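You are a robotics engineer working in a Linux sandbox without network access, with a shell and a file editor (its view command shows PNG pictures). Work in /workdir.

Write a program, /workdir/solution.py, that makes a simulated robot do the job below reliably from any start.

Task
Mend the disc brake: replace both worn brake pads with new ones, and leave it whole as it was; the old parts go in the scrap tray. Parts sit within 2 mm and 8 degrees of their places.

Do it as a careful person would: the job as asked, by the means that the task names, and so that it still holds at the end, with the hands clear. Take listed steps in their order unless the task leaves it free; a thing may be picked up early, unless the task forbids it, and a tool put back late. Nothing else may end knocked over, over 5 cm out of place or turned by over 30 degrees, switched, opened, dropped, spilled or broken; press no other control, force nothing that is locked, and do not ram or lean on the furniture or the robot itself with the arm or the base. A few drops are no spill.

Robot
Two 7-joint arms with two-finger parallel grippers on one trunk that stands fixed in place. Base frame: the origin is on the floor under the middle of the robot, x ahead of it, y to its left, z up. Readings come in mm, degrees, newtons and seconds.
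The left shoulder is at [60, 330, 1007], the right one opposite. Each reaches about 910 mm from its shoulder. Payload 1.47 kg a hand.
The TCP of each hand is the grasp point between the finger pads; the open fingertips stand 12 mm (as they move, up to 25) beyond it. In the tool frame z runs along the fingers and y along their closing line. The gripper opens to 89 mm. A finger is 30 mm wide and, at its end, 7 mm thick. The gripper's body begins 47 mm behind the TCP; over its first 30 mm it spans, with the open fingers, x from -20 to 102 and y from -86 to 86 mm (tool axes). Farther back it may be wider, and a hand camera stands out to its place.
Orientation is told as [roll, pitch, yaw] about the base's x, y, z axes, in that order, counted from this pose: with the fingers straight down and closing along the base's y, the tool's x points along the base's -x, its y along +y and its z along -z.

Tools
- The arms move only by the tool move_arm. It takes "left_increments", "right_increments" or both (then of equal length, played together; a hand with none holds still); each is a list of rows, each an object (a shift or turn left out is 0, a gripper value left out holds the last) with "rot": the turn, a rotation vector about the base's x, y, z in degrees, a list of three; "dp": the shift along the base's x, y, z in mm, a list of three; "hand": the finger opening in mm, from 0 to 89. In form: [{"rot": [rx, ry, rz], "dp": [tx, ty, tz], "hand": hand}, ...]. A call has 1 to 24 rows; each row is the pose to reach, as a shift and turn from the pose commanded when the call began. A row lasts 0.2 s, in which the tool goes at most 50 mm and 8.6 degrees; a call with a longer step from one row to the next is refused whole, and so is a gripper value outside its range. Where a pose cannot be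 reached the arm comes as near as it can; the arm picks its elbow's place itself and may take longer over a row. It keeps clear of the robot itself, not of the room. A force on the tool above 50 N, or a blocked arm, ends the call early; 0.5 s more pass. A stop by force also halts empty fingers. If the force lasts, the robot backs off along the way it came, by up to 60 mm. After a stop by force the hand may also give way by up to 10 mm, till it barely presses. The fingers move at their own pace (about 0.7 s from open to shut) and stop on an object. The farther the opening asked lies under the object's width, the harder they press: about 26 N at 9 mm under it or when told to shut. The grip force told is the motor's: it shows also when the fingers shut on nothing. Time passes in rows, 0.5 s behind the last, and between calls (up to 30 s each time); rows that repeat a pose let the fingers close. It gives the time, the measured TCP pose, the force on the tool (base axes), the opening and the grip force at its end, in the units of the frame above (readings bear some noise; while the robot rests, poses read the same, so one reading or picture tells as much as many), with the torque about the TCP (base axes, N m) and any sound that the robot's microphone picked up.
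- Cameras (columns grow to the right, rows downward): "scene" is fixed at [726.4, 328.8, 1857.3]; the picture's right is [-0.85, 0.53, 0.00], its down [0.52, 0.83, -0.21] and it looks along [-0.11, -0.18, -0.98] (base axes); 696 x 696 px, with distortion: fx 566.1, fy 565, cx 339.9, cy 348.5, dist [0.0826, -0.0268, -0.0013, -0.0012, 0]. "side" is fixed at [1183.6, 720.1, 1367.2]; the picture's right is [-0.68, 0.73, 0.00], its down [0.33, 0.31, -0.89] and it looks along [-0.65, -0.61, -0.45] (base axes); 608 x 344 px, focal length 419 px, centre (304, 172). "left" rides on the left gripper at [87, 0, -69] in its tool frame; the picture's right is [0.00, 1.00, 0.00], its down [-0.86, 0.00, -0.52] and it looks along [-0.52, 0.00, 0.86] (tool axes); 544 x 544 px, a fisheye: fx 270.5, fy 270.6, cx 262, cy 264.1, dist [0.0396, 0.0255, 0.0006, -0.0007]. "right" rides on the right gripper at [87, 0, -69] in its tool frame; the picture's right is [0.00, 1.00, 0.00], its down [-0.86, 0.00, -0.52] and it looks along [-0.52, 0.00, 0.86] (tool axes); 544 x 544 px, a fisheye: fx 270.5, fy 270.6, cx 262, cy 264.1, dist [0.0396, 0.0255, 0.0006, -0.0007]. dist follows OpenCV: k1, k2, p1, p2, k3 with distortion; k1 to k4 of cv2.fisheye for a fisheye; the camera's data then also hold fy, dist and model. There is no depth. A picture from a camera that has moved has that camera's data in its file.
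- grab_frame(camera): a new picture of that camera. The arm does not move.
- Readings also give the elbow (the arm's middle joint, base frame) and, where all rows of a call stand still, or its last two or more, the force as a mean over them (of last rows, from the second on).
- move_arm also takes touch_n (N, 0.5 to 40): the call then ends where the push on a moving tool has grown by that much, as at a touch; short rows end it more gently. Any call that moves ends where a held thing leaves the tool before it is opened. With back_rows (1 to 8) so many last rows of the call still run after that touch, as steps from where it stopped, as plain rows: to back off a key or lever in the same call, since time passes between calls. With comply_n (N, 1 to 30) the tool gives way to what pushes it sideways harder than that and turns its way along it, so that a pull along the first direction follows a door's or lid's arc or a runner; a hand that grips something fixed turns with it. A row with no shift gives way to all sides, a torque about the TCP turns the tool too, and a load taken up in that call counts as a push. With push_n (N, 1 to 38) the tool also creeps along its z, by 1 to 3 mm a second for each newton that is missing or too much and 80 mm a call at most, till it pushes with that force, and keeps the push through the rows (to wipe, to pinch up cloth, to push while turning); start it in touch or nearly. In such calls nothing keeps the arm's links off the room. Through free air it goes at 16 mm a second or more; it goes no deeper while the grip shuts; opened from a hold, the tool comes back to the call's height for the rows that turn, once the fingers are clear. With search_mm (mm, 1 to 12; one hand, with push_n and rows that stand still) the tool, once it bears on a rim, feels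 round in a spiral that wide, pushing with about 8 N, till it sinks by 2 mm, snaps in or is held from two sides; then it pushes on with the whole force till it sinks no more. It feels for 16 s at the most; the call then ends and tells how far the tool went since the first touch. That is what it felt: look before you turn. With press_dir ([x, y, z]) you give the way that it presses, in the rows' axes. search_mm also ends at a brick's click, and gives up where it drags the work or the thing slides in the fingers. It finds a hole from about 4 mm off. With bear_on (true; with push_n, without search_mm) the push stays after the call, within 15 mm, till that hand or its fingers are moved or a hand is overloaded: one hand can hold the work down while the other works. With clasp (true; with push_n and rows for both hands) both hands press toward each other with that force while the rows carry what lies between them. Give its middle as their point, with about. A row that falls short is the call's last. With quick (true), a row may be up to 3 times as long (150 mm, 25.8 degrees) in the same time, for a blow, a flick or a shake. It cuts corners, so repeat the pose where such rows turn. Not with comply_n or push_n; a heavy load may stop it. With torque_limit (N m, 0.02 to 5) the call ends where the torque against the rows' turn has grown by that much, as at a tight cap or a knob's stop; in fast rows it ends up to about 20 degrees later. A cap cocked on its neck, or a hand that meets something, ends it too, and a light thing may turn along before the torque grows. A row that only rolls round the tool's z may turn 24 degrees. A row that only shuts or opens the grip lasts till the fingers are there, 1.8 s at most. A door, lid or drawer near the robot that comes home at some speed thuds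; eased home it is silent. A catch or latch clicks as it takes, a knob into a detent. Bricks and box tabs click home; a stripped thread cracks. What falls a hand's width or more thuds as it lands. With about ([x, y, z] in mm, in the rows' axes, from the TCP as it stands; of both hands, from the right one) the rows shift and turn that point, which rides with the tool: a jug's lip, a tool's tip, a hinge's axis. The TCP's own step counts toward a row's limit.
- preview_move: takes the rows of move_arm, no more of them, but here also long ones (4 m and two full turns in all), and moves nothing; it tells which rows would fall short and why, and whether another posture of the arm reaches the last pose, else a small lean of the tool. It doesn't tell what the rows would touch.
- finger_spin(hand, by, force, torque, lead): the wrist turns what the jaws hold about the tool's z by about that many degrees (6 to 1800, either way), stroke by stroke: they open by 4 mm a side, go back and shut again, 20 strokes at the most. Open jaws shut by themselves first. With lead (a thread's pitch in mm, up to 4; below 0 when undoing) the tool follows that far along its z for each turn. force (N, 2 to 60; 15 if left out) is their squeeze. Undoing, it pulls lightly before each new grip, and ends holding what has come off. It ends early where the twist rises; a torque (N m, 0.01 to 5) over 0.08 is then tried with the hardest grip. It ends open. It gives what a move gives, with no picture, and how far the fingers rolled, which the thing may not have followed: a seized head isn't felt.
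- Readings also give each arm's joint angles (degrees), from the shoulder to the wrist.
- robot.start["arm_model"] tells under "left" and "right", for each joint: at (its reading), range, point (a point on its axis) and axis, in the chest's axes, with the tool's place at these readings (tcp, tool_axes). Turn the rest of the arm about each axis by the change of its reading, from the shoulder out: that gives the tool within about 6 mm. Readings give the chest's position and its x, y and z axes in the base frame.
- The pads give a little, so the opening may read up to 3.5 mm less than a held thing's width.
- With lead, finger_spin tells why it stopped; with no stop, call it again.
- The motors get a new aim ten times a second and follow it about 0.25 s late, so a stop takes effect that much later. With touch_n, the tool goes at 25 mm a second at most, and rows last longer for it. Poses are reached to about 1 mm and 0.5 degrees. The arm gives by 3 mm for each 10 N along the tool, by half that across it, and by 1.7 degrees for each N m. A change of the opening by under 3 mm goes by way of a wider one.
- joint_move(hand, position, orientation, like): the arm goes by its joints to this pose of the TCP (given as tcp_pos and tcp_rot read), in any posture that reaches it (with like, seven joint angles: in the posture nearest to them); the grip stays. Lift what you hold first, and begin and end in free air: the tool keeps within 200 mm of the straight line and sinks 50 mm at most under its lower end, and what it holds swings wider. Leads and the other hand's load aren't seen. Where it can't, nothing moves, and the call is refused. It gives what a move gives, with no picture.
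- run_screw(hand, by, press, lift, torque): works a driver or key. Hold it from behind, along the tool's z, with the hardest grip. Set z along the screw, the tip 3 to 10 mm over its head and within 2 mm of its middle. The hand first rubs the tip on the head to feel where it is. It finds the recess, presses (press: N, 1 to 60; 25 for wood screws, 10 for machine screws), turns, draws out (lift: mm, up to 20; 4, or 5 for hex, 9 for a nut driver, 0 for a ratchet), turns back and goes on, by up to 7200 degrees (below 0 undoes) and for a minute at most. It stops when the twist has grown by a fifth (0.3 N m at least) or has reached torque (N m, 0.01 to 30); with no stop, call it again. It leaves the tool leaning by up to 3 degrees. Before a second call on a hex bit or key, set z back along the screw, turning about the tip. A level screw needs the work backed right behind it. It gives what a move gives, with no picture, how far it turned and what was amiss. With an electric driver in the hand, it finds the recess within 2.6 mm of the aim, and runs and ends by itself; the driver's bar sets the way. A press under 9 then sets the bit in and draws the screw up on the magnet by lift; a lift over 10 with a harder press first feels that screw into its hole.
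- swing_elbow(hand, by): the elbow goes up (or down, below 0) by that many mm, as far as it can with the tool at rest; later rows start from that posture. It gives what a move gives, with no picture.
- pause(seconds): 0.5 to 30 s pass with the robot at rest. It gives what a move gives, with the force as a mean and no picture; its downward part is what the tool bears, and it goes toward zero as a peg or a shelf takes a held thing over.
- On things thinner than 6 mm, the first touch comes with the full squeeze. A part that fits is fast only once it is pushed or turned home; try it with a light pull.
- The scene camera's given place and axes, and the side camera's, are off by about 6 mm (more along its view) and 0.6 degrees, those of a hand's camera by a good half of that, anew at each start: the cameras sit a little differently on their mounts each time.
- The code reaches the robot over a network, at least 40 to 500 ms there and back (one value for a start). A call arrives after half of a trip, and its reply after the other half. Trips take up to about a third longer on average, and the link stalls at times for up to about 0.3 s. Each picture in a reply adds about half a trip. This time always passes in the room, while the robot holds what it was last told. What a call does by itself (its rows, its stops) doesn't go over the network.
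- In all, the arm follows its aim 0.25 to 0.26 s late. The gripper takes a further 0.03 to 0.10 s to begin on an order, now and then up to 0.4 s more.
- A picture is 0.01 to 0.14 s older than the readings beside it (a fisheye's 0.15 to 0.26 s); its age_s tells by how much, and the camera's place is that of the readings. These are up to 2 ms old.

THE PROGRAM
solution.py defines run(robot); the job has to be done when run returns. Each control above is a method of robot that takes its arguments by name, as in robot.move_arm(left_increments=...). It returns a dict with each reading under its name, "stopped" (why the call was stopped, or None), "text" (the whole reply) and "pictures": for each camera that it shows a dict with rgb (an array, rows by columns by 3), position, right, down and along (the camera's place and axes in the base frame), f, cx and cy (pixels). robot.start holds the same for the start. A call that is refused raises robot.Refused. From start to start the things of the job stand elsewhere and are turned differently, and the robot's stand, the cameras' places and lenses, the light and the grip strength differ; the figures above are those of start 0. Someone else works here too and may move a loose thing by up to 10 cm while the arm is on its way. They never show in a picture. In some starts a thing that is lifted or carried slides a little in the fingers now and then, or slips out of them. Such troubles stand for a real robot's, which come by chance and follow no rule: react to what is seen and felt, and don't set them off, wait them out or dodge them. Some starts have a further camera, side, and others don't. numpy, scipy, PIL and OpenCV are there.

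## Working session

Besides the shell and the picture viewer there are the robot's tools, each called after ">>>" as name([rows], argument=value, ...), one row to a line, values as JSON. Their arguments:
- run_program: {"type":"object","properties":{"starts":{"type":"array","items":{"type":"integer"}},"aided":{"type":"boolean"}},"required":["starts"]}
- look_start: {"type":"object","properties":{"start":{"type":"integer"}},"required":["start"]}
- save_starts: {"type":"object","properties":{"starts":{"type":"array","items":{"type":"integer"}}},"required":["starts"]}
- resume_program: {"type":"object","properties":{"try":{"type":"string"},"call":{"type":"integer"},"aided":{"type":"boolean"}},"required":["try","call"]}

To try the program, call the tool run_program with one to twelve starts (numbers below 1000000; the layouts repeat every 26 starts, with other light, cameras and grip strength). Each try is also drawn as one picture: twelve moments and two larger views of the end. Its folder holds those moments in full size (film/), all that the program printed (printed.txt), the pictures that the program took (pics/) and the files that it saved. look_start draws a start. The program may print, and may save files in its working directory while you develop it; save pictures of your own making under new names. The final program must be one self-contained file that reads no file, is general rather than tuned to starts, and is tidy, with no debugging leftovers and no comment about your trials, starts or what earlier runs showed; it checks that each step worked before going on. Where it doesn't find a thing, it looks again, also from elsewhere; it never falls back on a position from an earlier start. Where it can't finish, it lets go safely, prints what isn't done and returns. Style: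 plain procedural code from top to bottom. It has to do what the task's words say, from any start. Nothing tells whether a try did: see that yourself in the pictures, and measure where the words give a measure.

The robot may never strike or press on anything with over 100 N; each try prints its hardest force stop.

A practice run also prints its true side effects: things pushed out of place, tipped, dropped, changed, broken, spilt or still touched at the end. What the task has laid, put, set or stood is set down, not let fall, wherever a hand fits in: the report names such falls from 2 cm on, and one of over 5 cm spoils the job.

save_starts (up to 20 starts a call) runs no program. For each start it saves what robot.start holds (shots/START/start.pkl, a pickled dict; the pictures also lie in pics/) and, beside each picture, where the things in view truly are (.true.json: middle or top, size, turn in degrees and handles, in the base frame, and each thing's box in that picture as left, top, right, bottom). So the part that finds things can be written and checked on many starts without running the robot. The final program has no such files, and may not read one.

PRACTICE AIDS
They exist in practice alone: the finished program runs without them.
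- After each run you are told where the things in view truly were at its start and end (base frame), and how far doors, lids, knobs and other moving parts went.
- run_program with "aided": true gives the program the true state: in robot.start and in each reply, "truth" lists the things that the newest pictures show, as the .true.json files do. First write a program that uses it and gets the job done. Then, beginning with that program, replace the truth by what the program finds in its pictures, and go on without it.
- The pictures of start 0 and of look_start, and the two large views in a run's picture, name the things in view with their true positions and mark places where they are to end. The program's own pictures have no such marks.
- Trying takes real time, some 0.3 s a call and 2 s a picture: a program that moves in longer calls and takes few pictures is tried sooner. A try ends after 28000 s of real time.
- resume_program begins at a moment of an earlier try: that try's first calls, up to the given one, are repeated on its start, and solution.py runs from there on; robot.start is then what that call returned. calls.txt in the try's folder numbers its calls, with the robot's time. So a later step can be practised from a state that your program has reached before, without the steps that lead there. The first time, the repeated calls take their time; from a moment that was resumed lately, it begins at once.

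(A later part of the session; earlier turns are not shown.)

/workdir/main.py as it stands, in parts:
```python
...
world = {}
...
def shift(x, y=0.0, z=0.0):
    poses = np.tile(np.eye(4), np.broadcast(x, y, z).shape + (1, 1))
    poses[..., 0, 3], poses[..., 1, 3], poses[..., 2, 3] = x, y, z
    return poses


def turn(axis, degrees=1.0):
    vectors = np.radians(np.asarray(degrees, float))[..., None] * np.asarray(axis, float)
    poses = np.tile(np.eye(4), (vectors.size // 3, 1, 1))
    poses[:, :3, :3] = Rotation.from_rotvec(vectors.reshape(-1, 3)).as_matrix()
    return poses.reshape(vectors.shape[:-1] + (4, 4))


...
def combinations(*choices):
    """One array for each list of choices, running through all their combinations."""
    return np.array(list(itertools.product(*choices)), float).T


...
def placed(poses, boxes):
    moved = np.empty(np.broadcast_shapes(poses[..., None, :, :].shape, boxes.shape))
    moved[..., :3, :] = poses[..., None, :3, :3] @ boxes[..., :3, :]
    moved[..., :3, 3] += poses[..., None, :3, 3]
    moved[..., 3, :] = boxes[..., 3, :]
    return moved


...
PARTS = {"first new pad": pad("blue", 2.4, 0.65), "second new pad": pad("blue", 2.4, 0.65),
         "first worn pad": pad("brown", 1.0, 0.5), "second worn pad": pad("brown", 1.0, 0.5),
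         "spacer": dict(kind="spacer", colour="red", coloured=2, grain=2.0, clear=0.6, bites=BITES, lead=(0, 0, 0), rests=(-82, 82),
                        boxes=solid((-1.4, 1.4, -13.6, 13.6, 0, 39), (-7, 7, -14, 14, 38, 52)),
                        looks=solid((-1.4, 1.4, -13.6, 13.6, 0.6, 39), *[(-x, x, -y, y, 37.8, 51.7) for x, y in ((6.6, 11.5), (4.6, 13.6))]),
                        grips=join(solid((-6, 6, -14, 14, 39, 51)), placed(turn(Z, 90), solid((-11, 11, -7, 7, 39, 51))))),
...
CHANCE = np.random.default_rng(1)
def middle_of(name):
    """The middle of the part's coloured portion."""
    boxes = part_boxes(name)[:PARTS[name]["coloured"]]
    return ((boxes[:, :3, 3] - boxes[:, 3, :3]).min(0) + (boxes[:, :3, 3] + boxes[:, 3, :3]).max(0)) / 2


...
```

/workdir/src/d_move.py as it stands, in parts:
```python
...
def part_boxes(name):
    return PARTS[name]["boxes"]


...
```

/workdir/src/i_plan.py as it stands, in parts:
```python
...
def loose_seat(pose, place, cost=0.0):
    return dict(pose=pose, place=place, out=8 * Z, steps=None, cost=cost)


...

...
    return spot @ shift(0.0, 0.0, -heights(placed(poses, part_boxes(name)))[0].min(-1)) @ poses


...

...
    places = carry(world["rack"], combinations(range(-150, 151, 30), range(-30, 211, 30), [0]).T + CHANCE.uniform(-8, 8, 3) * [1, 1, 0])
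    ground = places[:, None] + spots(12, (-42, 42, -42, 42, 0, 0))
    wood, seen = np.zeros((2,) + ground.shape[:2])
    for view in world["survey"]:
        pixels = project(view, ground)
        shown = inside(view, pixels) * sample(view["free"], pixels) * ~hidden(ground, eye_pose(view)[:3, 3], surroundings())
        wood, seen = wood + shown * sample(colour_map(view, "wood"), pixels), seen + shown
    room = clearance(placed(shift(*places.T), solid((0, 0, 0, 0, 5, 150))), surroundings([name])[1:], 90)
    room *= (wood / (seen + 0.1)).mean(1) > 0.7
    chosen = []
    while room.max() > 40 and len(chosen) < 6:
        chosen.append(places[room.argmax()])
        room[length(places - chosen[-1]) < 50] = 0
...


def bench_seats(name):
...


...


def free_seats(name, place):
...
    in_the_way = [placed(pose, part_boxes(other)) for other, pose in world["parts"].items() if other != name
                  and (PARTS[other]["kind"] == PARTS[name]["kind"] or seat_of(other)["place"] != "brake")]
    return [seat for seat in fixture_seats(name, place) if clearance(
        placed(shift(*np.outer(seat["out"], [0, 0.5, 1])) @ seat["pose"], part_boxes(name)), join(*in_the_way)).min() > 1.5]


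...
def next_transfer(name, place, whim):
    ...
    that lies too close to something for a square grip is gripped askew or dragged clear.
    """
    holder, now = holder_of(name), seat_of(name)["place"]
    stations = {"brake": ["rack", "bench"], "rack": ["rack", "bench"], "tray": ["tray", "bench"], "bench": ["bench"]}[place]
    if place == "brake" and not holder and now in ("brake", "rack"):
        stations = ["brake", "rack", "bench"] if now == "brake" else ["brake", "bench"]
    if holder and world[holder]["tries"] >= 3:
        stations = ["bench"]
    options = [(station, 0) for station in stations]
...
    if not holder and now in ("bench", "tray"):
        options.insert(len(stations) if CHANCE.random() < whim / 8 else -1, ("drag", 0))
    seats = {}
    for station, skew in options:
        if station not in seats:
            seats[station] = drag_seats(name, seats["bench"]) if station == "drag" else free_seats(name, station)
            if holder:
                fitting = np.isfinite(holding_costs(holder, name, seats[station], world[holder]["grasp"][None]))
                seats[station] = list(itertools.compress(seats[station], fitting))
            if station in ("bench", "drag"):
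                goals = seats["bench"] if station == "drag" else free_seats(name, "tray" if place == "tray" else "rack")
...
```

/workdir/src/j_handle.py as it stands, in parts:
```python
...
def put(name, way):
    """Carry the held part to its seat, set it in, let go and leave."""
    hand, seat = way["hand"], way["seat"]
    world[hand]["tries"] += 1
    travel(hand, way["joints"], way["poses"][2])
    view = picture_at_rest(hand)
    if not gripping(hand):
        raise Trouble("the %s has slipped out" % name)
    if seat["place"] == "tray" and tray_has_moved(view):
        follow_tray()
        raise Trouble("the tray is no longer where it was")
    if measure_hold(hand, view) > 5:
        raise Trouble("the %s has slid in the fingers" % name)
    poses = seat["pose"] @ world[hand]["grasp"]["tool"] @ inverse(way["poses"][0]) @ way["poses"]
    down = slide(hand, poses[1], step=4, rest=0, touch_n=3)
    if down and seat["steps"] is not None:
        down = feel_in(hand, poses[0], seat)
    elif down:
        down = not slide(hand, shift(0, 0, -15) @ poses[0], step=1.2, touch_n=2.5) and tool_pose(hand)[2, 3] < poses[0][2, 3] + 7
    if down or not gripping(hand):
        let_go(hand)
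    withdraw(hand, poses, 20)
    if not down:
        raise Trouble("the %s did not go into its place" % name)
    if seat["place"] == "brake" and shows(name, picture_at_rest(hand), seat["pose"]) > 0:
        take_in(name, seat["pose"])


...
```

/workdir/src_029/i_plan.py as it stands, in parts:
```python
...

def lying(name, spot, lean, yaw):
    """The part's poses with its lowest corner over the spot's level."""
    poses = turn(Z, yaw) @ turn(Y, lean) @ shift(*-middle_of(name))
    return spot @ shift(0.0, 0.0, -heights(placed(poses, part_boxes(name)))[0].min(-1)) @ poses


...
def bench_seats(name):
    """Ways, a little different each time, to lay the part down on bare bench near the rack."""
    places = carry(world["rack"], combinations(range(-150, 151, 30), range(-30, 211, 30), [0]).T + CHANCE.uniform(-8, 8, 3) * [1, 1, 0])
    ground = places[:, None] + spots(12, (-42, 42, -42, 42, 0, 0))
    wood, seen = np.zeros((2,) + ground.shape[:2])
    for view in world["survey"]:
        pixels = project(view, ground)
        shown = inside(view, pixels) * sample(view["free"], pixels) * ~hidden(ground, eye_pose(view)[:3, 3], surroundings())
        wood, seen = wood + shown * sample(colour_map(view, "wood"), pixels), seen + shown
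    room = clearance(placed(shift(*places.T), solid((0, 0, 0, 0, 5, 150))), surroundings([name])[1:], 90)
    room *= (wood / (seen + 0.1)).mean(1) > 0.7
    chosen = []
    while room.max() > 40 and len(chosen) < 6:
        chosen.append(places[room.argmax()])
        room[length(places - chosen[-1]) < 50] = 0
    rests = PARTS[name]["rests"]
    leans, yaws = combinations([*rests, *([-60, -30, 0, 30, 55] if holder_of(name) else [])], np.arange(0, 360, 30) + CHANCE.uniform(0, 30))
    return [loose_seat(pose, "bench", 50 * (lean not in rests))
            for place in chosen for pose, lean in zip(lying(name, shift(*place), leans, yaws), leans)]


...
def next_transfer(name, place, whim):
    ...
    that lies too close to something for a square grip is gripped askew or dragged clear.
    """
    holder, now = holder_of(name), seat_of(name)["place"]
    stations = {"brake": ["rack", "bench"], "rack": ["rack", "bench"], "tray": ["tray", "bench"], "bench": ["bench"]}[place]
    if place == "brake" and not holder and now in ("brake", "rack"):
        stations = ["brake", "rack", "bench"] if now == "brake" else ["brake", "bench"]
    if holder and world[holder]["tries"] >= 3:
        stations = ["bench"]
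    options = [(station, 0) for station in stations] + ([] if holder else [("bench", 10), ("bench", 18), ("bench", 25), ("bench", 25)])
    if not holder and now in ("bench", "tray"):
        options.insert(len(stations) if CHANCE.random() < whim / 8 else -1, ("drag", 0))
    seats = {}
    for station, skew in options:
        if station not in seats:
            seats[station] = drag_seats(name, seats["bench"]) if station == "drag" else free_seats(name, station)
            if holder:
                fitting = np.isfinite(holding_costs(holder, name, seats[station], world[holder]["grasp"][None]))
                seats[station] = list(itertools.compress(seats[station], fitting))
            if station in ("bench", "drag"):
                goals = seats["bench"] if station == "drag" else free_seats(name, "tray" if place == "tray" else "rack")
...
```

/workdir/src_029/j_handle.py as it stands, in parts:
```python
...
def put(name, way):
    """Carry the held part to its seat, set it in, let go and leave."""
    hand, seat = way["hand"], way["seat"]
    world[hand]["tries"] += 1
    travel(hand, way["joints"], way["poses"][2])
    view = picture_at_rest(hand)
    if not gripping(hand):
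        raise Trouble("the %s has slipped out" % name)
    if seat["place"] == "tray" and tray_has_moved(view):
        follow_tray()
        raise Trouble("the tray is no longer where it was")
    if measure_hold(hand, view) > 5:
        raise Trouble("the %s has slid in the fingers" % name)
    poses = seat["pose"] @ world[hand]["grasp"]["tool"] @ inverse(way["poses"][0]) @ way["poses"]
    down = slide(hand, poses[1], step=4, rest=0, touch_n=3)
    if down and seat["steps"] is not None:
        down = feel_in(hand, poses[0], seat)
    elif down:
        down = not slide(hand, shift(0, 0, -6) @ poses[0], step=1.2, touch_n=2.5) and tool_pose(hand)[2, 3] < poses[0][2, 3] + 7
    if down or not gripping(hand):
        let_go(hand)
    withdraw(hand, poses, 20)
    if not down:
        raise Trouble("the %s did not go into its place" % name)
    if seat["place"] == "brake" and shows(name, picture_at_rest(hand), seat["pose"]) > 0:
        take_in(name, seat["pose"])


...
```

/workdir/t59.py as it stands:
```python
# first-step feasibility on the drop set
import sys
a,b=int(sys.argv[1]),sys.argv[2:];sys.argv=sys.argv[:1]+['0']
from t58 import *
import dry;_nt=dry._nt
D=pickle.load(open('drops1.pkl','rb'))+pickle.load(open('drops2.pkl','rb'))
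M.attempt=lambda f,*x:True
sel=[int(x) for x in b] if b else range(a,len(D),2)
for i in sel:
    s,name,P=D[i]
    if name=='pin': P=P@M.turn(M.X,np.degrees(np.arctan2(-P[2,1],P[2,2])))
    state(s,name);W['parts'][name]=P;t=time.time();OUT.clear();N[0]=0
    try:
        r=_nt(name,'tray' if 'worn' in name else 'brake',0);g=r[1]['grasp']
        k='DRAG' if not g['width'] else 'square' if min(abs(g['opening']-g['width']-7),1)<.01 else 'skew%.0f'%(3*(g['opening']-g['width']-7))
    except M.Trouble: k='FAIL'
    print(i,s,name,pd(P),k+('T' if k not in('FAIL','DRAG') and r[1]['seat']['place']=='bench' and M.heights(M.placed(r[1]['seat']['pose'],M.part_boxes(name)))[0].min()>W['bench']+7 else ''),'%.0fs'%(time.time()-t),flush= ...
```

```bash
cd /workdir; export OMP_NUM_THREADS=1; pkill -f t59.py; cat o0 o1 > base_drops.txt; awk '{print $(NF-1), ($3=="pin"||$3=="spacer")?$3:"pad"}' base_drops.txt | sort | uniq -c | tr '\n' ';'; grep -n "fences" src/d_move.py | head -3; python3 - <<'E'
def sub(p,a,b):
    s=open(p).read();assert s.count(a)==1,(p,a,s.count(a));open(p,'w').write(s.replace(a,b))
p='src/i_plan.py'
sub(p,'''def lying(name, spot, lean, yaw):
    """The part's poses with its lowest corner over the spot's level."""
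    poses = turn(Z, yaw) @ turn(Y, lean) @ shift(*-middle_of(name))
''','''def lying(name, spot, lean, yaw, attitude=np.eye(4)):
    """The part's poses, leant and turned from the attitude, with its lowest corner at the spot's level."""
    poses = turn(Z, yaw) @ turn(Y, lean) @ attitude @ shift(*-middle_of(name))
''')
sub(p,'''def bench_seats(name):
    """Ways, a little different each time, to lay the part down on bare bench near the rack."""
''','''def bare_places(name):
    """A few roomy places for the part on bare bench near the rack, a little different each time."""
''')
s=open(p).read()
old=s[s.index('    rests = PARTS[name]["rests"]\n'):s.index('    in_the_way = [placed(pose, part_boxes(other))')]
new='''    return chosen


def bench_seats(name):
    leans, yaws = combinations(PARTS[name]["rests"], np.arange(0, 360, 30) + CHANCE.uniform(0, 30))
    return [loose_seat(pose, "bench") for place in bare_places(name) for pose in lying(name, shift(*place), leans, yaws)]


def toppling_seats(name):
    """Ways to stand the part on bare bench, tilted from its present attitude, so that it falls over when let go."""
    leans, yaws, headings = CHANCE.uniform([20, 0, 0], [60, 360, 360], (40, 3)).T
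    attitudes = turn(Z, headings) @ shift(*-world["parts"][name][:3, 3]) @ world["parts"][name]
    return [loose_seat(pose, "bench", (60 - lean) / 5) for place in bare_places(name)[:3]
            for pose, lean in zip(lying(name, shift(*place + 8 * Z), leans, yaws, attitudes), leans)]


def free_seats(name, place):
    if place not in ("brake", "rack"):
        return {"tray": tray_seats, "bench": bench_seats, "topple": toppling_seats}[place](name)
'''
open(p,'w').write(s.replace(old,new))
sub(p,'''    options = [(station, 0) for station in stations] + ([] if holder else [("bench", 10), ("bench", 18), ("bench", 25), ("bench", 25)])
    if not holder and now in ("bench", "tray"):
        options.insert(len(stations) if CHANCE.random() < whim / 8 else -1, ("drag", 0))
''','''    options = [(station, 0) for station in stations]
    options += [("topple", 0)] if holder else [("bench", 10), ("bench", 18), ("topple", 0), ("topple", 12), ("topple", 25), ("topple", 25)]
    if not holder and now in ("bench", "tray"):
        options.insert(len(stations) if CHANCE.random() < whim / 8 else -1, ("drag", 0))
''')
sub('src/j_handle.py','shift(0, 0, -6) @ poses[0], step=1.2, touch_n=2.5','shift(0, 0, -15) @ poses[0], step=1.2, touch_n=2.5')
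E
./mk.sh; sed -i "s/print(i,s,name,pd(P),k,/print(i,s,name,pd(P),k+('T' if k not in('FAIL','DRAG') and r[1]['seat']['place']=='bench' and M.heights(M.placed(r[1]['seat']['pose'],M.part_boxes(name)))[0].min()>W['bench']+7 else ''),/" t59.py
A=$(grep FAIL base_drops.txt | awk '$1%2==0{print $1}' | head -22); B=$(grep FAIL base_drops.txt | awk '$1%2==1{print $1}' | head -22); (timeout 560 python3 t59.py 0 $A > o0 2>&1 &); timeout 560 python3 t59.py 0 $B > o1 2>&1; sleep 10; cat o0 o1
```

```text
     31 DRAG pad;     45 DRAG pin;     37 DRAG spacer;     41 FAIL pad;     11 FAIL pin;      5 FAIL spacer;     15 skew10 pad;      2 skew10 pin;      6 skew10 spacer;      3 skew18 pad;      3 skew18 pin;      1 skew18 spacer;      5 skew25 pad;    218 square pad;     30 square pin;     34 square spacer;89:def hop_is_free(hand, start, end, load, fences, bow):
95:               for some in (joints[::5], joints) for fixed, margin in fences)
110:    fences = [(fixed[gaps >= FREE_AIR], FREE_AIR)] + [(box[None], gap) for box, gap in zip(fixed, gaps) if gap < FREE_AIR]
4 24 second new pad [-42.  10.  42.] x[-1.  -0.2  0. ] z[-0. -0. -1.] squareT 13s
18 23 second new pad [  16. -100.   50.] x[0.3 1.  0. ] z[ 0.  0. -1.] squareT 17s
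24 15 second new pad [-107.   64.   42.] x[ 0.4 -0.9 -0. ] z[-0. -0. -1.] squareT 13s
30 8 second new pad [ 26. -95.  50.] x[-0.2 -1.   0. ] z[-0.  0. -1.] squareT 14s
46 19 second new pad [-80.  35.  17.] x[-1.  -0.3  0. ] z[-0.3  1.  -0. ] skew12T 11s
86 5 pin [-110.    5.    9.] x[ 0.7  0.7 -0. ] z[0. 0. 1.] FAIL 4s
98 8 pin [ 23. -31.  20.] x[-0. -0.  1.] z[1.  0.3 0. ] FAIL 5s
106 17 second new pad [ -12. -138.   50.] x[-0.9  0.5  0. ] z[-0.  0. -1.] skew25T 14s
124 12 pin [42. 43.  8.] x[-0.8 -0.6  0.2] z[0.2 0.2 1. ] FAIL 4s
134 12 pin [33. 18. 13.] x[ 0.6  0.8 -0.3] z[0.2 0.2 1. ] FAIL 5s
140 8 spacer [ -54. -175.   16.] x[-0.5  0.  -0.8] z[-0.2  1.   0.1] FAIL 8s
164 7 second worn pad [-33. -33.  50.] x[0.9 0.4 0. ] z[ 0.  0. -1.] squareT 23s
194 1 second new pad [ -16. -135.   50.] x[0.9 0.3 0. ] z[ 0.  0. -1.] squareT 19s
200 2 second worn pad [ 14. -69.  50.] x[0.6 0.8 0. ] z[ 0.   0.1 -1. ] squareT 15s
202 11 second new pad [44. 40.  9.] x[ 0.4 -0.1  0.9] z[-0.1 -1.  -0.1] skew12T 12s
214 18 second worn pad [-71.  20.  42.] x[-0.6  0.8 -0. ] z[-0. -0. -1.] squareT 23s
240 12 spacer [-40. -69.   9.] x[ 0.  -0.6 -0.8] z[-1.  -0.2  0.1] FAIL 9s
250 4 second new pad [-70.  75.  17.] x[0.9 0.5 0. ] z[ 0.5 -0.9  0. ] squareT 14s
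254 19 second worn pad [-3. 61. 25.] x[-0.1 -1.   0. ] z[ 1.  -0.1 -0. ] skew12T 17s
288 4 second new pad [-97.   0.  17.] x[ 0.7 -0.7  0.1] z[ 0.7  0.7 -0. ] squareT 10s
294 8 second new pad [-141.   66.   17.] x[-0.5 -0.8  0. ] z[ 0.8 -0.5  0. ] squareT 13s
316 24 pin [-108.  -44.    9.] x[-0.5  0.8 -0.1] z[-0.   0.1  1. ] FAIL 2s
11 11 second new pad [74. 90.  2.] x[-0.2 -0.2 -1. ] z[-0.7 -0.7  0.3] FAIL 17s
45 24 pin [18. 42. 20.] x[-0. -0.  1.] z[0.4 0.9 0. ] FAIL 3s
73 0 second new pad [14. 46. 26.] x[-0.9 -0.1  0.3] z[0.3 0.1 1. ] skew12T 17s
85 0 second new pad [-138.   77.   42.] x[-0.9  0.3 -0. ] z[ 0. -0. -1.] squareT 14s
93 23 second new pad [49. 32. 21.] x[1. 0. 0.] z[-0.  1.  0.] skew25T 17s
95 8 second new pad [-55.  72.  17.] x[0.7 0.7 0.2] z[-0.7  0.7 -0. ] squareT 11s
111 5 second new pad [-145.   38.   18.] x[ 0.  -0.1 -1. ] z[ 0.8  0.6 -0. ] FAIL 17s
145 19 spacer [66. 55.  6.] x[-0. -0. -1.] z[-0.2 -1.   0. ] FAIL 9s
151 21 second new pad [-61. -19.   3.] x[-0.2  0.   1. ] z[0.9 0.3 0.2] FAIL 26s
153 15 second worn pad [-135.  -20.   17.] x[0.9 0.4 0. ] z[ 0.4 -0.9 -0. ] squareT 37s
165 5 spacer [  8. 106.   5.] x[ 0. -0. -1.] z[ 0.8 -0.6  0. ] FAIL 8s
203 19 second worn pad [27. 98. 17.] x[ 0.9  0.4 -0. ] z[ 0.4 -0.9  0. ] skew12T 16s
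205 19 second new pad [-135.   47.   17.] x[-0.3  1.   0. ] z[1.  0.3 0. ] squareT 15s
209 1 second new pad [-107.   57.   42.] x[-0.3  1.   0. ] z[-0.  0. -1.] squareT 20s
215 4 second worn pad [-29.  33.  50.] x[-0.3  0.9  0. ] z[ 0.  0. -1.] skew25T 19s
235 25 second new pad [-16.  29. 130.] x[-0.7 -0.7  0. ] z[-0. -0. -1.] squareT 16s
239 6 pin [42. 35.  8.] x[-0.6  0.8  0.2] z[ 0.1 -0.2  1. ] FAIL 7s
241 25 second new pad [   5. -155.   50.] x[-0.1  1.   0. ] z[ 0.  0. -1.] squareT 16s
257 11 pin [11. 58. 20.] x[-0. -0.  1.] z[0.3 1.  0. ] FAIL 3s
261 13 spacer [40. -9. 60.] x[ 1.  -0.2 -0.1] z[-0.1  0.  -1. ] squareT 7s
277 11 second new pad [-42. -13.  16.] x[ 1.  -0.1  0. ] z[0.1 1.  0.2] squareT 12s
317 9 second new pad [ 21. -36.  25.] x[ 1.  -0.1  0. ] z[0.1 1.  0. ] skew25T 14s
```

```bash
cd /workdir; ls; cat mk.sh dbg.sh summ.sh; wc -l src/*.py
```

```text
ba.py
base.py
base_drops.txt
brown.pkl
dbg.sh
dev.py
drops1.pkl
drops2.pkl
dry.py
efit.py
kin.py
lib.py
m003.npy
m006.npy
main.py
mk.sh
o0
o1
o2
p0.pkl
p1.pkl
pics
runs
shots
solution.py
src
src_026
src_028
src_029
start0
summ.sh
t1.py
t10.py
t11.py
t12.py
t13.py
t14.py
t15.py
t16.py
t17.py
t18.py
t19.py
t2.py
t20.py
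t21.py
t22.py
t23.py
t24.py
t25.py
t26.py
t27.py
t28.py
t29.py
t3.py
t30.py
t31.py
t32.py
t33.py
t34.py
t35.py
t36.py
t37.py
t38.py
t4.py
t40.py
t41.py
t42.py
t43.py
t44.py
t45.py
t46.py
t47.py
t48.py
t5.py
t50.py
t51.py
t52.py
t53.py
t54.py
t55.py
t56.py
t57.py
t58.py
t59.py
t6.py
t7.py
t8.py
t9.py
tail_base.py
tail_collect.py
tail_dbg.py
tail_drag.py
tail_hand.py
v
#!/bin/bash
cat /workdir/src/[a-y]_*.py > /workdir/main.py
#!/bin/bash
cd /workdir; ./mk.sh; cat main.py tail_dbg.py > solution.py; python3 -c "import solution"
#!/bin/bash
for d in runs/$1_start*; do echo "== ${d#runs/} $(grep -c PLAN $d/printed.txt) plans, $(grep -c ' T$' $d/printed.txt) touches, $(grep -E '^END' $d/printed.txt) $(grep -o 'heard: snap' $d/printed.txt | head -1)"; grep -E "Setback|BUG|Not done|TRAY|REFUSED|Error" $d/printed.txt | cut -c1-200; done
  154 src/a_geometry.py
  106 src/b_shapes.py
  112 src/c_arm.py
  176 src/d_move.py
  158 src/e_pictures.py
  159 src/f_find.py
  114 src/g_survey.py
  173 src/h_parts.py
  287 src/i_plan.py
  244 src/j_handle.py
   95 src/k_run.py
 1778 total
```

```bash
cd /workdir; cat src/i_plan.py
```

```text
# ---------------------------------------------------------------- planning grasps and seats

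FINGER_GAP, STEEP, CHANGE_OF_HANDS = 3.5, -0.35, 3.0
ESCAPES = np.array([distance * unit(Z + lean * turn(Z, yaw)[:3, 0]) for distance in (15, 25, 40, 60, 85)
                    for lean, yaw in [(0, 0)] + [(0.7, yaw) for yaw in range(0, 360, 45)]])


def loose_seat(pose, place, cost=0.0):
    return dict(pose=pose, place=place, out=8 * Z, steps=None, cost=cost)


def fixture_seats(name, place):
    poses, out, steps, entered, push = SEATS[place, PARTS[name]["kind"]]
    axes = world[place][:3, :3]
    return [dict(pose=world[place] @ pose, place=place, out=axes @ out, steps=np.array(steps) @ axes.T, entered=entered, push=push, cost=0.0)
            for pose in poses]


def seat_at(name, pose):
    """Where a part with this pose is: in a seat of a fixture, though maybe not home, or loose."""
    for seat in fixture_seats(name, "brake") + fixture_seats(name, "rack"):
        offset, twist = difference(seat["pose"], pose)
        rise = offset @ unit(seat["out"])
        if length(offset - rise * unit(seat["out"])) < 5 and rise < 0.8 * length(seat["out"]) and length(twist) < 15:
            return dict(seat, home=seat["pose"], pose=pose, rise=rise)
    in_tray = np.abs(carry(inverse(world["tray"]) @ pose, middle_of(name))) < TRAY[0, 3, :3] + [-6, -6, 28]
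    return loose_seat(pose, "tray" if in_tray.all() else "bench")


def seat_of(name):
    return seat_at(name, world["parts"][name])


def lying(name, spot, lean, yaw, attitude=np.eye(4)):
    """The part's poses, leant and turned from the attitude, with its lowest corner at the spot's level."""
    poses = turn(Z, yaw) @ turn(Y, lean) @ attitude @ shift(*-middle_of(name))
    return spot @ shift(0.0, 0.0, -heights(placed(poses, part_boxes(name)))[0].min(-1)) @ poses


def tray_seats(name):
    """Ways to lay the part in the tray; the flatter it lies when let go, the better."""
    x, y, lean, yaw = combinations((-26, 0, 26), (-11, 0, 11), (-90, -75, -60, -45, -25, 25, 45, 60, 72), range(0, 360, 45))
    poses = lying(name, world["tray"] @ shift(x, y, 4.0), lean, yaw)
    walls = join(placed(world["tray"], TRAY[1:]), surroundings([name, "tray"])[1:])
    gaps = clearance(placed(poses, part_boxes(name)), walls, 6)
    costs = 8 * np.cos(np.radians(lean)) ** 3 + 4 / np.maximum(gaps, 0.1) + 2 * (x == 0)
    return [loose_seat(pose, "tray", cost) for pose, cost in zip(poses[gaps > 2], costs[gaps > 2])]


def bare_places(name):
    """A few roomy places for the part on bare bench near the rack, a little different each time."""
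    places = carry(world["rack"], combinations(range(-150, 151, 30), range(-30, 211, 30), [0]).T + CHANCE.uniform(-8, 8, 3) * [1, 1, 0])
    ground = places[:, None] + spots(12, (-42, 42, -42, 42, 0, 0))
    wood, seen = np.zeros((2,) + ground.shape[:2])
    for view in world["survey"]:
        pixels = project(view, ground)
        shown = inside(view, pixels) * sample(view["free"], pixels) * ~hidden(ground, eye_pose(view)[:3, 3], surroundings())
        wood, seen = wood + shown * sample(colour_map(view, "wood"), pixels), seen + shown
    room = clearance(placed(shift(*places.T), solid((0, 0, 0, 0, 5, 150))), surroundings([name])[1:], 90)
    room *= (wood / (seen + 0.1)).mean(1) > 0.7
    chosen = []
    while room.max() > 40 and len(chosen) < 6:
        chosen.append(places[room.argmax()])
        room[length(places - chosen[-1]) < 50] = 0
    return chosen


def bench_seats(name):
    leans, yaws = combinations(PARTS[name]["rests"], np.arange(0, 360, 30) + CHANCE.uniform(0, 30))
    return [loose_seat(pose, "bench") for place in bare_places(name) for pose in lying(name, shift(*place), leans, yaws)]


def toppling_seats(name):
    """Ways to stand the part on bare bench, tilted from its present attitude, so that it falls over when let go."""
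    leans, yaws, headings = CHANCE.uniform([20, 0, 0], [60, 360, 360], (40, 3)).T
    attitudes = turn(Z, headings) @ shift(*-world["parts"][name][:3, 3]) @ world["parts"][name]
    return [loose_seat(pose, "bench", (60 - lean) / 5) for place in bare_places(name)[:3]
            for pose, lean in zip(lying(name, shift(*place + 8 * Z), leans, yaws, attitudes), leans)]


def free_seats(name, place):
    if place not in ("brake", "rack"):
        return {"tray": tray_seats, "bench": bench_seats, "topple": toppling_seats}[place](name)
    in_the_way = [placed(pose, part_boxes(other)) for other, pose in world["parts"].items() if other != name
                  and (PARTS[other]["kind"] == PARTS[name]["kind"] or seat_of(other)["place"] != "brake")]
    return [seat for seat in fixture_seats(name, place) if clearance(
        placed(shift(*np.outer(seat["out"], [0, 0.5, 1])) @ seat["pose"], part_boxes(name)), join(*in_the_way)).min() > 1.5]


def hand_at(tools, width, opening):
    """The room that the hand takes as it shuts from the opening on the width; its body counts as bulkier than it is."""
    boxes = gripper(width, opening)
    boxes[8:] = grown(boxes[8:], 2.5)
    return placed(tools, boxes)


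def make_grasps(tools, width, opening, costs):
    """Records of the tool's pose and the hand's room in the part's frame, the fingers' two widths and the cost."""
    boxes = hand_at(tools, width, opening)
    grasps = np.zeros(len(tools), [("tool", float, (4, 4)), ("room", float, boxes.shape[1:]),
                                   ("width", float), ("opening", float), ("cost", float)])
    for field, values in zip(grasps.dtype.names, (tools, boxes, width, opening, costs)):
        grasps[field] = values
    return grasps


def grasp_choices(hand, name, poses, skew=0.0):
    """Ways to grip the part from above in any of the poses, square to its faces or by chance up to skew degrees off.

    A scant hold costs, and so does a poor sight of the end that leads.
    """
    part, choices = PARTS[name], []
    table = combinations(range(-180, 180, 15), (0, 180), part["bites"], (-10, -7, -3.5, 0, 3.5, 7, 10))
    for rank, grip in enumerate(part["grips"]):
        tilt, flip, bite, aside = np.tile(table, 6) if skew else table
        frame, (depth, half, height) = np.vstack([grip[:3], [0, 0, 0, 1]]), grip[3, :3]
        tip, opening = tip_length(2 * half), 2 * half + 2 * FINGER_GAP + skew / 3
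        askew = CHANCE.uniform(-1, 1, (len(tilt), 3)) * [skew, min(skew, 7), skew]
        tools = frame @ turn(Y, tilt) @ turn(askew) @ shift(aside, 0.0, tip - bite) @ turn(Z, flip) @ DOWNWARD
        costs = np.sqrt(rank) + np.abs(aside) / 25 + np.maximum(8 - bite, 0) / 10 + length(askew[:, ::2]) / 4
        downward = (np.unique(poses[:, 2, :3].round(2), axis=0) @ tools[:, :3, 2].T < STEEP).any(0)
        tools, costs = tools[downward], costs[downward]
        local = carry(inverse(tools) @ frame, spots(1.5, *[(-depth, depth, y, y, -height, height) for y in (-half, half)]))
        cover = (np.abs(local[..., 0]) < np.where(local[..., 2] < tip - 2.5, 15, 12.5)) & (local[..., 2] < tip)
        cover = np.min([side.mean(1) for side in np.split(cover, 2, 1)], 0)
        tools, costs = tools[cover > 0.5], (costs + 9 * (1 - cover))[cover > 0.5]
        eyes = carry(tools, world[hand]["lens"][None])[:, 0]
        costs += np.maximum(8 - angle_between(frame[:3, 3] - eyes, part["lead"] - eyes), 0) / 3
        usable = clearance(placed(tools, gripper(opening - 4, opening)[:6]), part["boxes"], 2) > 0.8
        choices.append(make_grasps(tools[usable], 2 * half, opening, costs[usable]))
    return np.concatenate(choices)


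def between_fingers(way, tool):
    """The way without its share along the fingers' closing line."""
    return way - tool[..., :3, 1] * (way * tool[..., :3, 1]).sum(-1, keepdims=True)


def holding_costs(hand, name, seats, grasps):
    """For each seat and grasp, the cost of holding the part there and drawing it out; infinite if that can't be done."""
    fixed, costs = surroundings([name]), np.full((len(seats), len(grasps)), np.inf)
    poses, outs = (np.array([seat[key] for seat in seats]).reshape(shape) for key, shape in (("pose", (-1, 4, 4)), ("out", (-1, 3))))
    pairs = np.argwhere(poses[:, 2, :3] @ grasps["tool"][:, :3, 2].T < STEEP)
    for some in np.array_split(pairs, len(pairs) // 2000 + 1):
        s, g = some.T
        gaps = np.full(len(s), np.inf)
        for share, things in ((0, fixed[:1]), (0, fixed), (1, fixed), (0.5, fixed), (0.2, fixed)):
            ways = between_fingers(outs[s], poses[s] @ grasps["tool"][g])
            gaps = np.minimum(gaps, clearance(placed(shift(*share * ways.T) @ poses[s], grasps["room"][g]), things, 5))
            s, g, gaps = s[gaps > 0.3], g[gaps > 0.3], gaps[gaps > 0.3]
        if len(s):
            tools = poses[s] @ grasps["tool"][g]
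            joints, reached = postures(hand, tools)
            reached &= solve(hand, shift(*(outs[s] + ESCAPES[0]).T) @ tools, joints, 5)[1]
            arm_gaps = clearance(arm_boxes(hand, joints), no_go([name]), 40)
            lean = angle_between(tools[:, :3, 2], -Z) / 45
            cost = (3 / (gaps + 0.3) + 20 / np.maximum(arm_gaps, 1) + lean ** 2 + lean ** 6 / 2
                    + 8 / (np.maximum(limit_margin(hand, joints), 0) + 4))
            costs[s, g] = np.where(reached & (arm_gaps > FREE_AIR + 4), cost, np.inf)
    return costs


def way_out(hand, name, seat, grasp):
    """The tool's poses from the seat to free air, with or without the part, and the posture at their end; or None."""
    fixed, held = surroundings([name]), placed(inverse(grasp["tool"]), part_boxes(name))
    home, opened = seat["pose"] @ grasp["tool"], gripper(grasp["opening"])
    start = shift(*between_fingers(seat["out"], home)) @ home
    ends = shift(*ESCAPES.T) @ start
    joints, free = solve(hand, ends, np.repeat(postures(hand, start[None])[0], len(ends), 0), 8)
    left_behind = placed(seat["pose"], part_boxes(name))
    free &= arm_clearance(hand, joints, join(hand_at(np.eye(4), grasp["width"], grasp["opening"]), held), no_go([name])) > FREE_AIR + 1
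    free &= clearance(placed(ends, opened), left_behind) > FREE_AIR + 1
    drawn_out = placed(shift(*np.outer(start[:3, 3] - home[:3, 3], [0, 0.3, 0.6, 1])) @ home, held)
    gaps = clearance(drawn_out, fixed)
    free &= seat["steps"] is not None or gaps.min() > min(gaps[0], 0) - 1
    for share in (0.05, 0.12, 0.25, 0.45, 0.7):
        tools = shift(*share * ESCAPES.T) @ start
        free &= clearance(hand_at(tools, grasp["width"], grasp["opening"]), fixed) > 1
        free &= clearance(placed(tools, held), fixed) > min(gaps[-1], 1) - 0.5
        free &= clearance(placed(tools, opened), left_behind) > 0.8
    if not free.any():
        return None
    return dict(hand=hand, seat=seat, grasp=grasp, poses=[home, start, ends[free.argmax()]], joints=joints[free.argmax()])


def best_transfer(hand, name, seats, grasps, whim):
    """The cheapest way to take the part with one of the grasps (None if it is held), the way to a seat, and their cost; or None."""
    held = holder_of(name)
    costs = np.zeros(1) if held else grasps["cost"] + holding_costs(hand, name, [seat_of(name)], grasps)[0]
    costs += whim * CHANCE.random(len(grasps)) + CHANGE_OF_HANDS * (hand != world["hand"])
    usable = np.argsort(costs)[:min(np.isfinite(costs).sum(), 20000 // (len(seats) + 1))]
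    grasps, table = grasps[usable], holding_costs(hand, name, seats, grasps[usable]) + costs[usable]
    table += (np.array([seat["cost"] for seat in seats]) + whim * CHANCE.random(len(seats)))[:, None]
    for _ in range(40):
        if not np.isfinite(table).any():
            break
        s, g = np.unravel_index(table.argmin(), table.shape)
        taking = None if held else way_out(hand, name, seat_of(name), grasps[g])
        putting = way_out(hand, name, seats[s], grasps[g])
        if "path" in seats[s] and clearance(placed(seats[s]["path"], grasps["room"][g]), surroundings([name])).min() < 0.3:
            putting = None
        if putting and (held or taking):
            return taking, putting, table[s, g]
        table[s if held or taking else slice(None), g] = np.inf
    return None


def with_onward_costs(name, seats, goals):
    """The seats, each with the cost added of going on from it to one of the goals; a high one where no hand can do that."""
    onward, goals = np.full(len(seats), 60.0), sorted(goals, key=lambda goal: goal["cost"] + 20 * CHANCE.random())[:20]
    for hand in HANDS:
        grasps = grasp_choices(hand, name, np.array([goal["pose"] for goal in goals]).reshape(-1, 4, 4))
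        costs = holding_costs(hand, name, goals, grasps) + np.array([goal["cost"] for goal in goals])[:, None]
        costs = grasps["cost"] + costs.min(0, initial=np.inf) + CHANGE_OF_HANDS * (hand != world["hand"])
        usable = CHANCE.permutation(np.nonzero(np.isfinite(costs))[0])[:2500]
        table = holding_costs(hand, name, seats, grasps[usable]) + costs[usable]
        for s in np.nonzero(table.min(1, initial=np.inf) < onward)[0]:
            if way_out(hand, name, seats[s], grasps[usable[table[s].argmin()]]):
                onward[s] = table[s].min()
    return [dict(seat, cost=seat["cost"] + cost) for seat, cost in zip(seats, onward)]


def drag_seats(name, goals):
    """Poses to which a part that lies low can slide; the more room they give and the nearer a cheap goal, the better."""
    pose, fixed = world["parts"][name], surroundings([name])[1:]
    level = heights(placed(pose, part_boxes(name)))[0].min()
    heading, distance = combinations(range(0, 360, 20), (15, 30, 50, 75))
    paths = shift(*(turn(Z, heading)[:, :3, 0] * distance[:, None]).T[..., None] * np.linspace(0, 1, 16)) @ pose
    gaps = clearance(placed(paths.reshape(-1, 4, 4), part_boxes(name)), fixed).reshape(paths.shape[:2])
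    middles = carry(paths[:, -1], middle_of(name)[None])[:, 0]
    taller = fixed[heights(fixed)[1] > level + 2]
    room = clearance(placed(shift(*middles.T), solid((0, 0, 0, 0, -50, 150))), taller, 40)
    to_go = np.min([np.full(len(middles), 100)] + [goal["cost"] + length(middles - goal["pose"][:3, 3]) / 6 for goal in goals], 0)
    costs = to_go - room / 3 + distance / 20 + off_work_area(middles) / 2
    free = (gaps.min(1) > min(gaps[0, 0], 0) - 0.7) & (level < world["bench"] + 20)
    return [dict(loose_seat(path[-1], "bench", cost), path=path) for path, cost in zip(paths[free], costs[free])]


def fingertip_presses(name):
    """Ways to set a corner of the shut fingers on the part, right above its middle, in the form of grasps."""
    pose = world["parts"][name]
    above, boxes = carry(pose, middle_of(name)) + 60 * Z, placed(pose, part_boxes(name))
    enter, leave = trace(above[None], -Z, boxes)
    yaw, lean, roll = combinations(range(0, 360, 20), range(-66, 67, 11), (-30, -15, 0, 15, 30))
    tools = turn(Z, yaw) @ turn(Y, lean) @ turn(X, roll) @ DOWNWARD
    lowest = np.c_[-np.sign(tools[:, 2, :2].round(3)) * [12.5, 7], np.full(len(tools), tip_length(0))]
    tools = shift(*above - enter[enter < leave].min(initial=60) * Z) @ tools @ shift(*-lowest.T)
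    usable = clearance(placed(shift(0, 0, 1) @ tools, gripper(0)[:6]), boxes) > 0
    return make_grasps(inverse(pose) @ tools[usable], 0.0, 0.0, np.abs(roll[usable]) / 15)


def next_transfer(name, place, whim):
    """The ways for the part's next move toward the place: straight there, or else to the rack or bench for a new grip.

    The brake is served from the rack alone, where the part stands square. A hold that fails three times is given up. A part
    that lies too close to something for a square grip is gripped askew or dragged clear.
    """
    holder, now = holder_of(name), seat_of(name)["place"]
    stations = {"brake": ["rack", "bench"], "rack": ["rack", "bench"], "tray": ["tray", "bench"], "bench": ["bench"]}[place]
    if place == "brake" and not holder and now in ("brake", "rack"):
        stations = ["brake", "rack", "bench"] if now == "brake" else ["brake", "bench"]
    if holder and world[holder]["tries"] >= 3:
        stations = ["bench"]
    options = [(station, 0) for station in stations]
    options += [("topple", 0)] if holder else [("bench", 10), ("bench", 18), ("topple", 0), ("topple", 12), ("topple", 25), ("topple", 25)]
    if not holder and now in ("bench", "tray"):
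        options.insert(len(stations) if CHANCE.random() < whim / 8 else -1, ("drag", 0))
    seats = {}
    for station, skew in options:
        if station not in seats:
            seats[station] = drag_seats(name, seats["bench"]) if station == "drag" else free_seats(name, station)
            if holder:
                fitting = np.isfinite(holding_costs(holder, name, seats[station], world[holder]["grasp"][None]))
                seats[station] = list(itertools.compress(seats[station], fitting))
            if station in ("bench", "drag"):
                goals = seats["bench"] if station == "drag" else free_seats(name, "tray" if place == "tray" else "rack")
                seats[station] = with_onward_costs(name, seats[station], goals)
        transfers = []
        for hand in [holder] if holder else HANDS:
            grasps = (world[hand]["grasp"][None] if holder else fingertip_presses(name) if station == "drag"
                      else grasp_choices(hand, name, world["parts"][name][None], skew))
            transfers.append(best_transfer(hand, name, seats[station], grasps, whim))
        if any(transfers):
            return min(filter(None, transfers), key=lambda transfer: transfer[2])[:2]
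    raise Trouble("there is no way to move the %s" % name)
```

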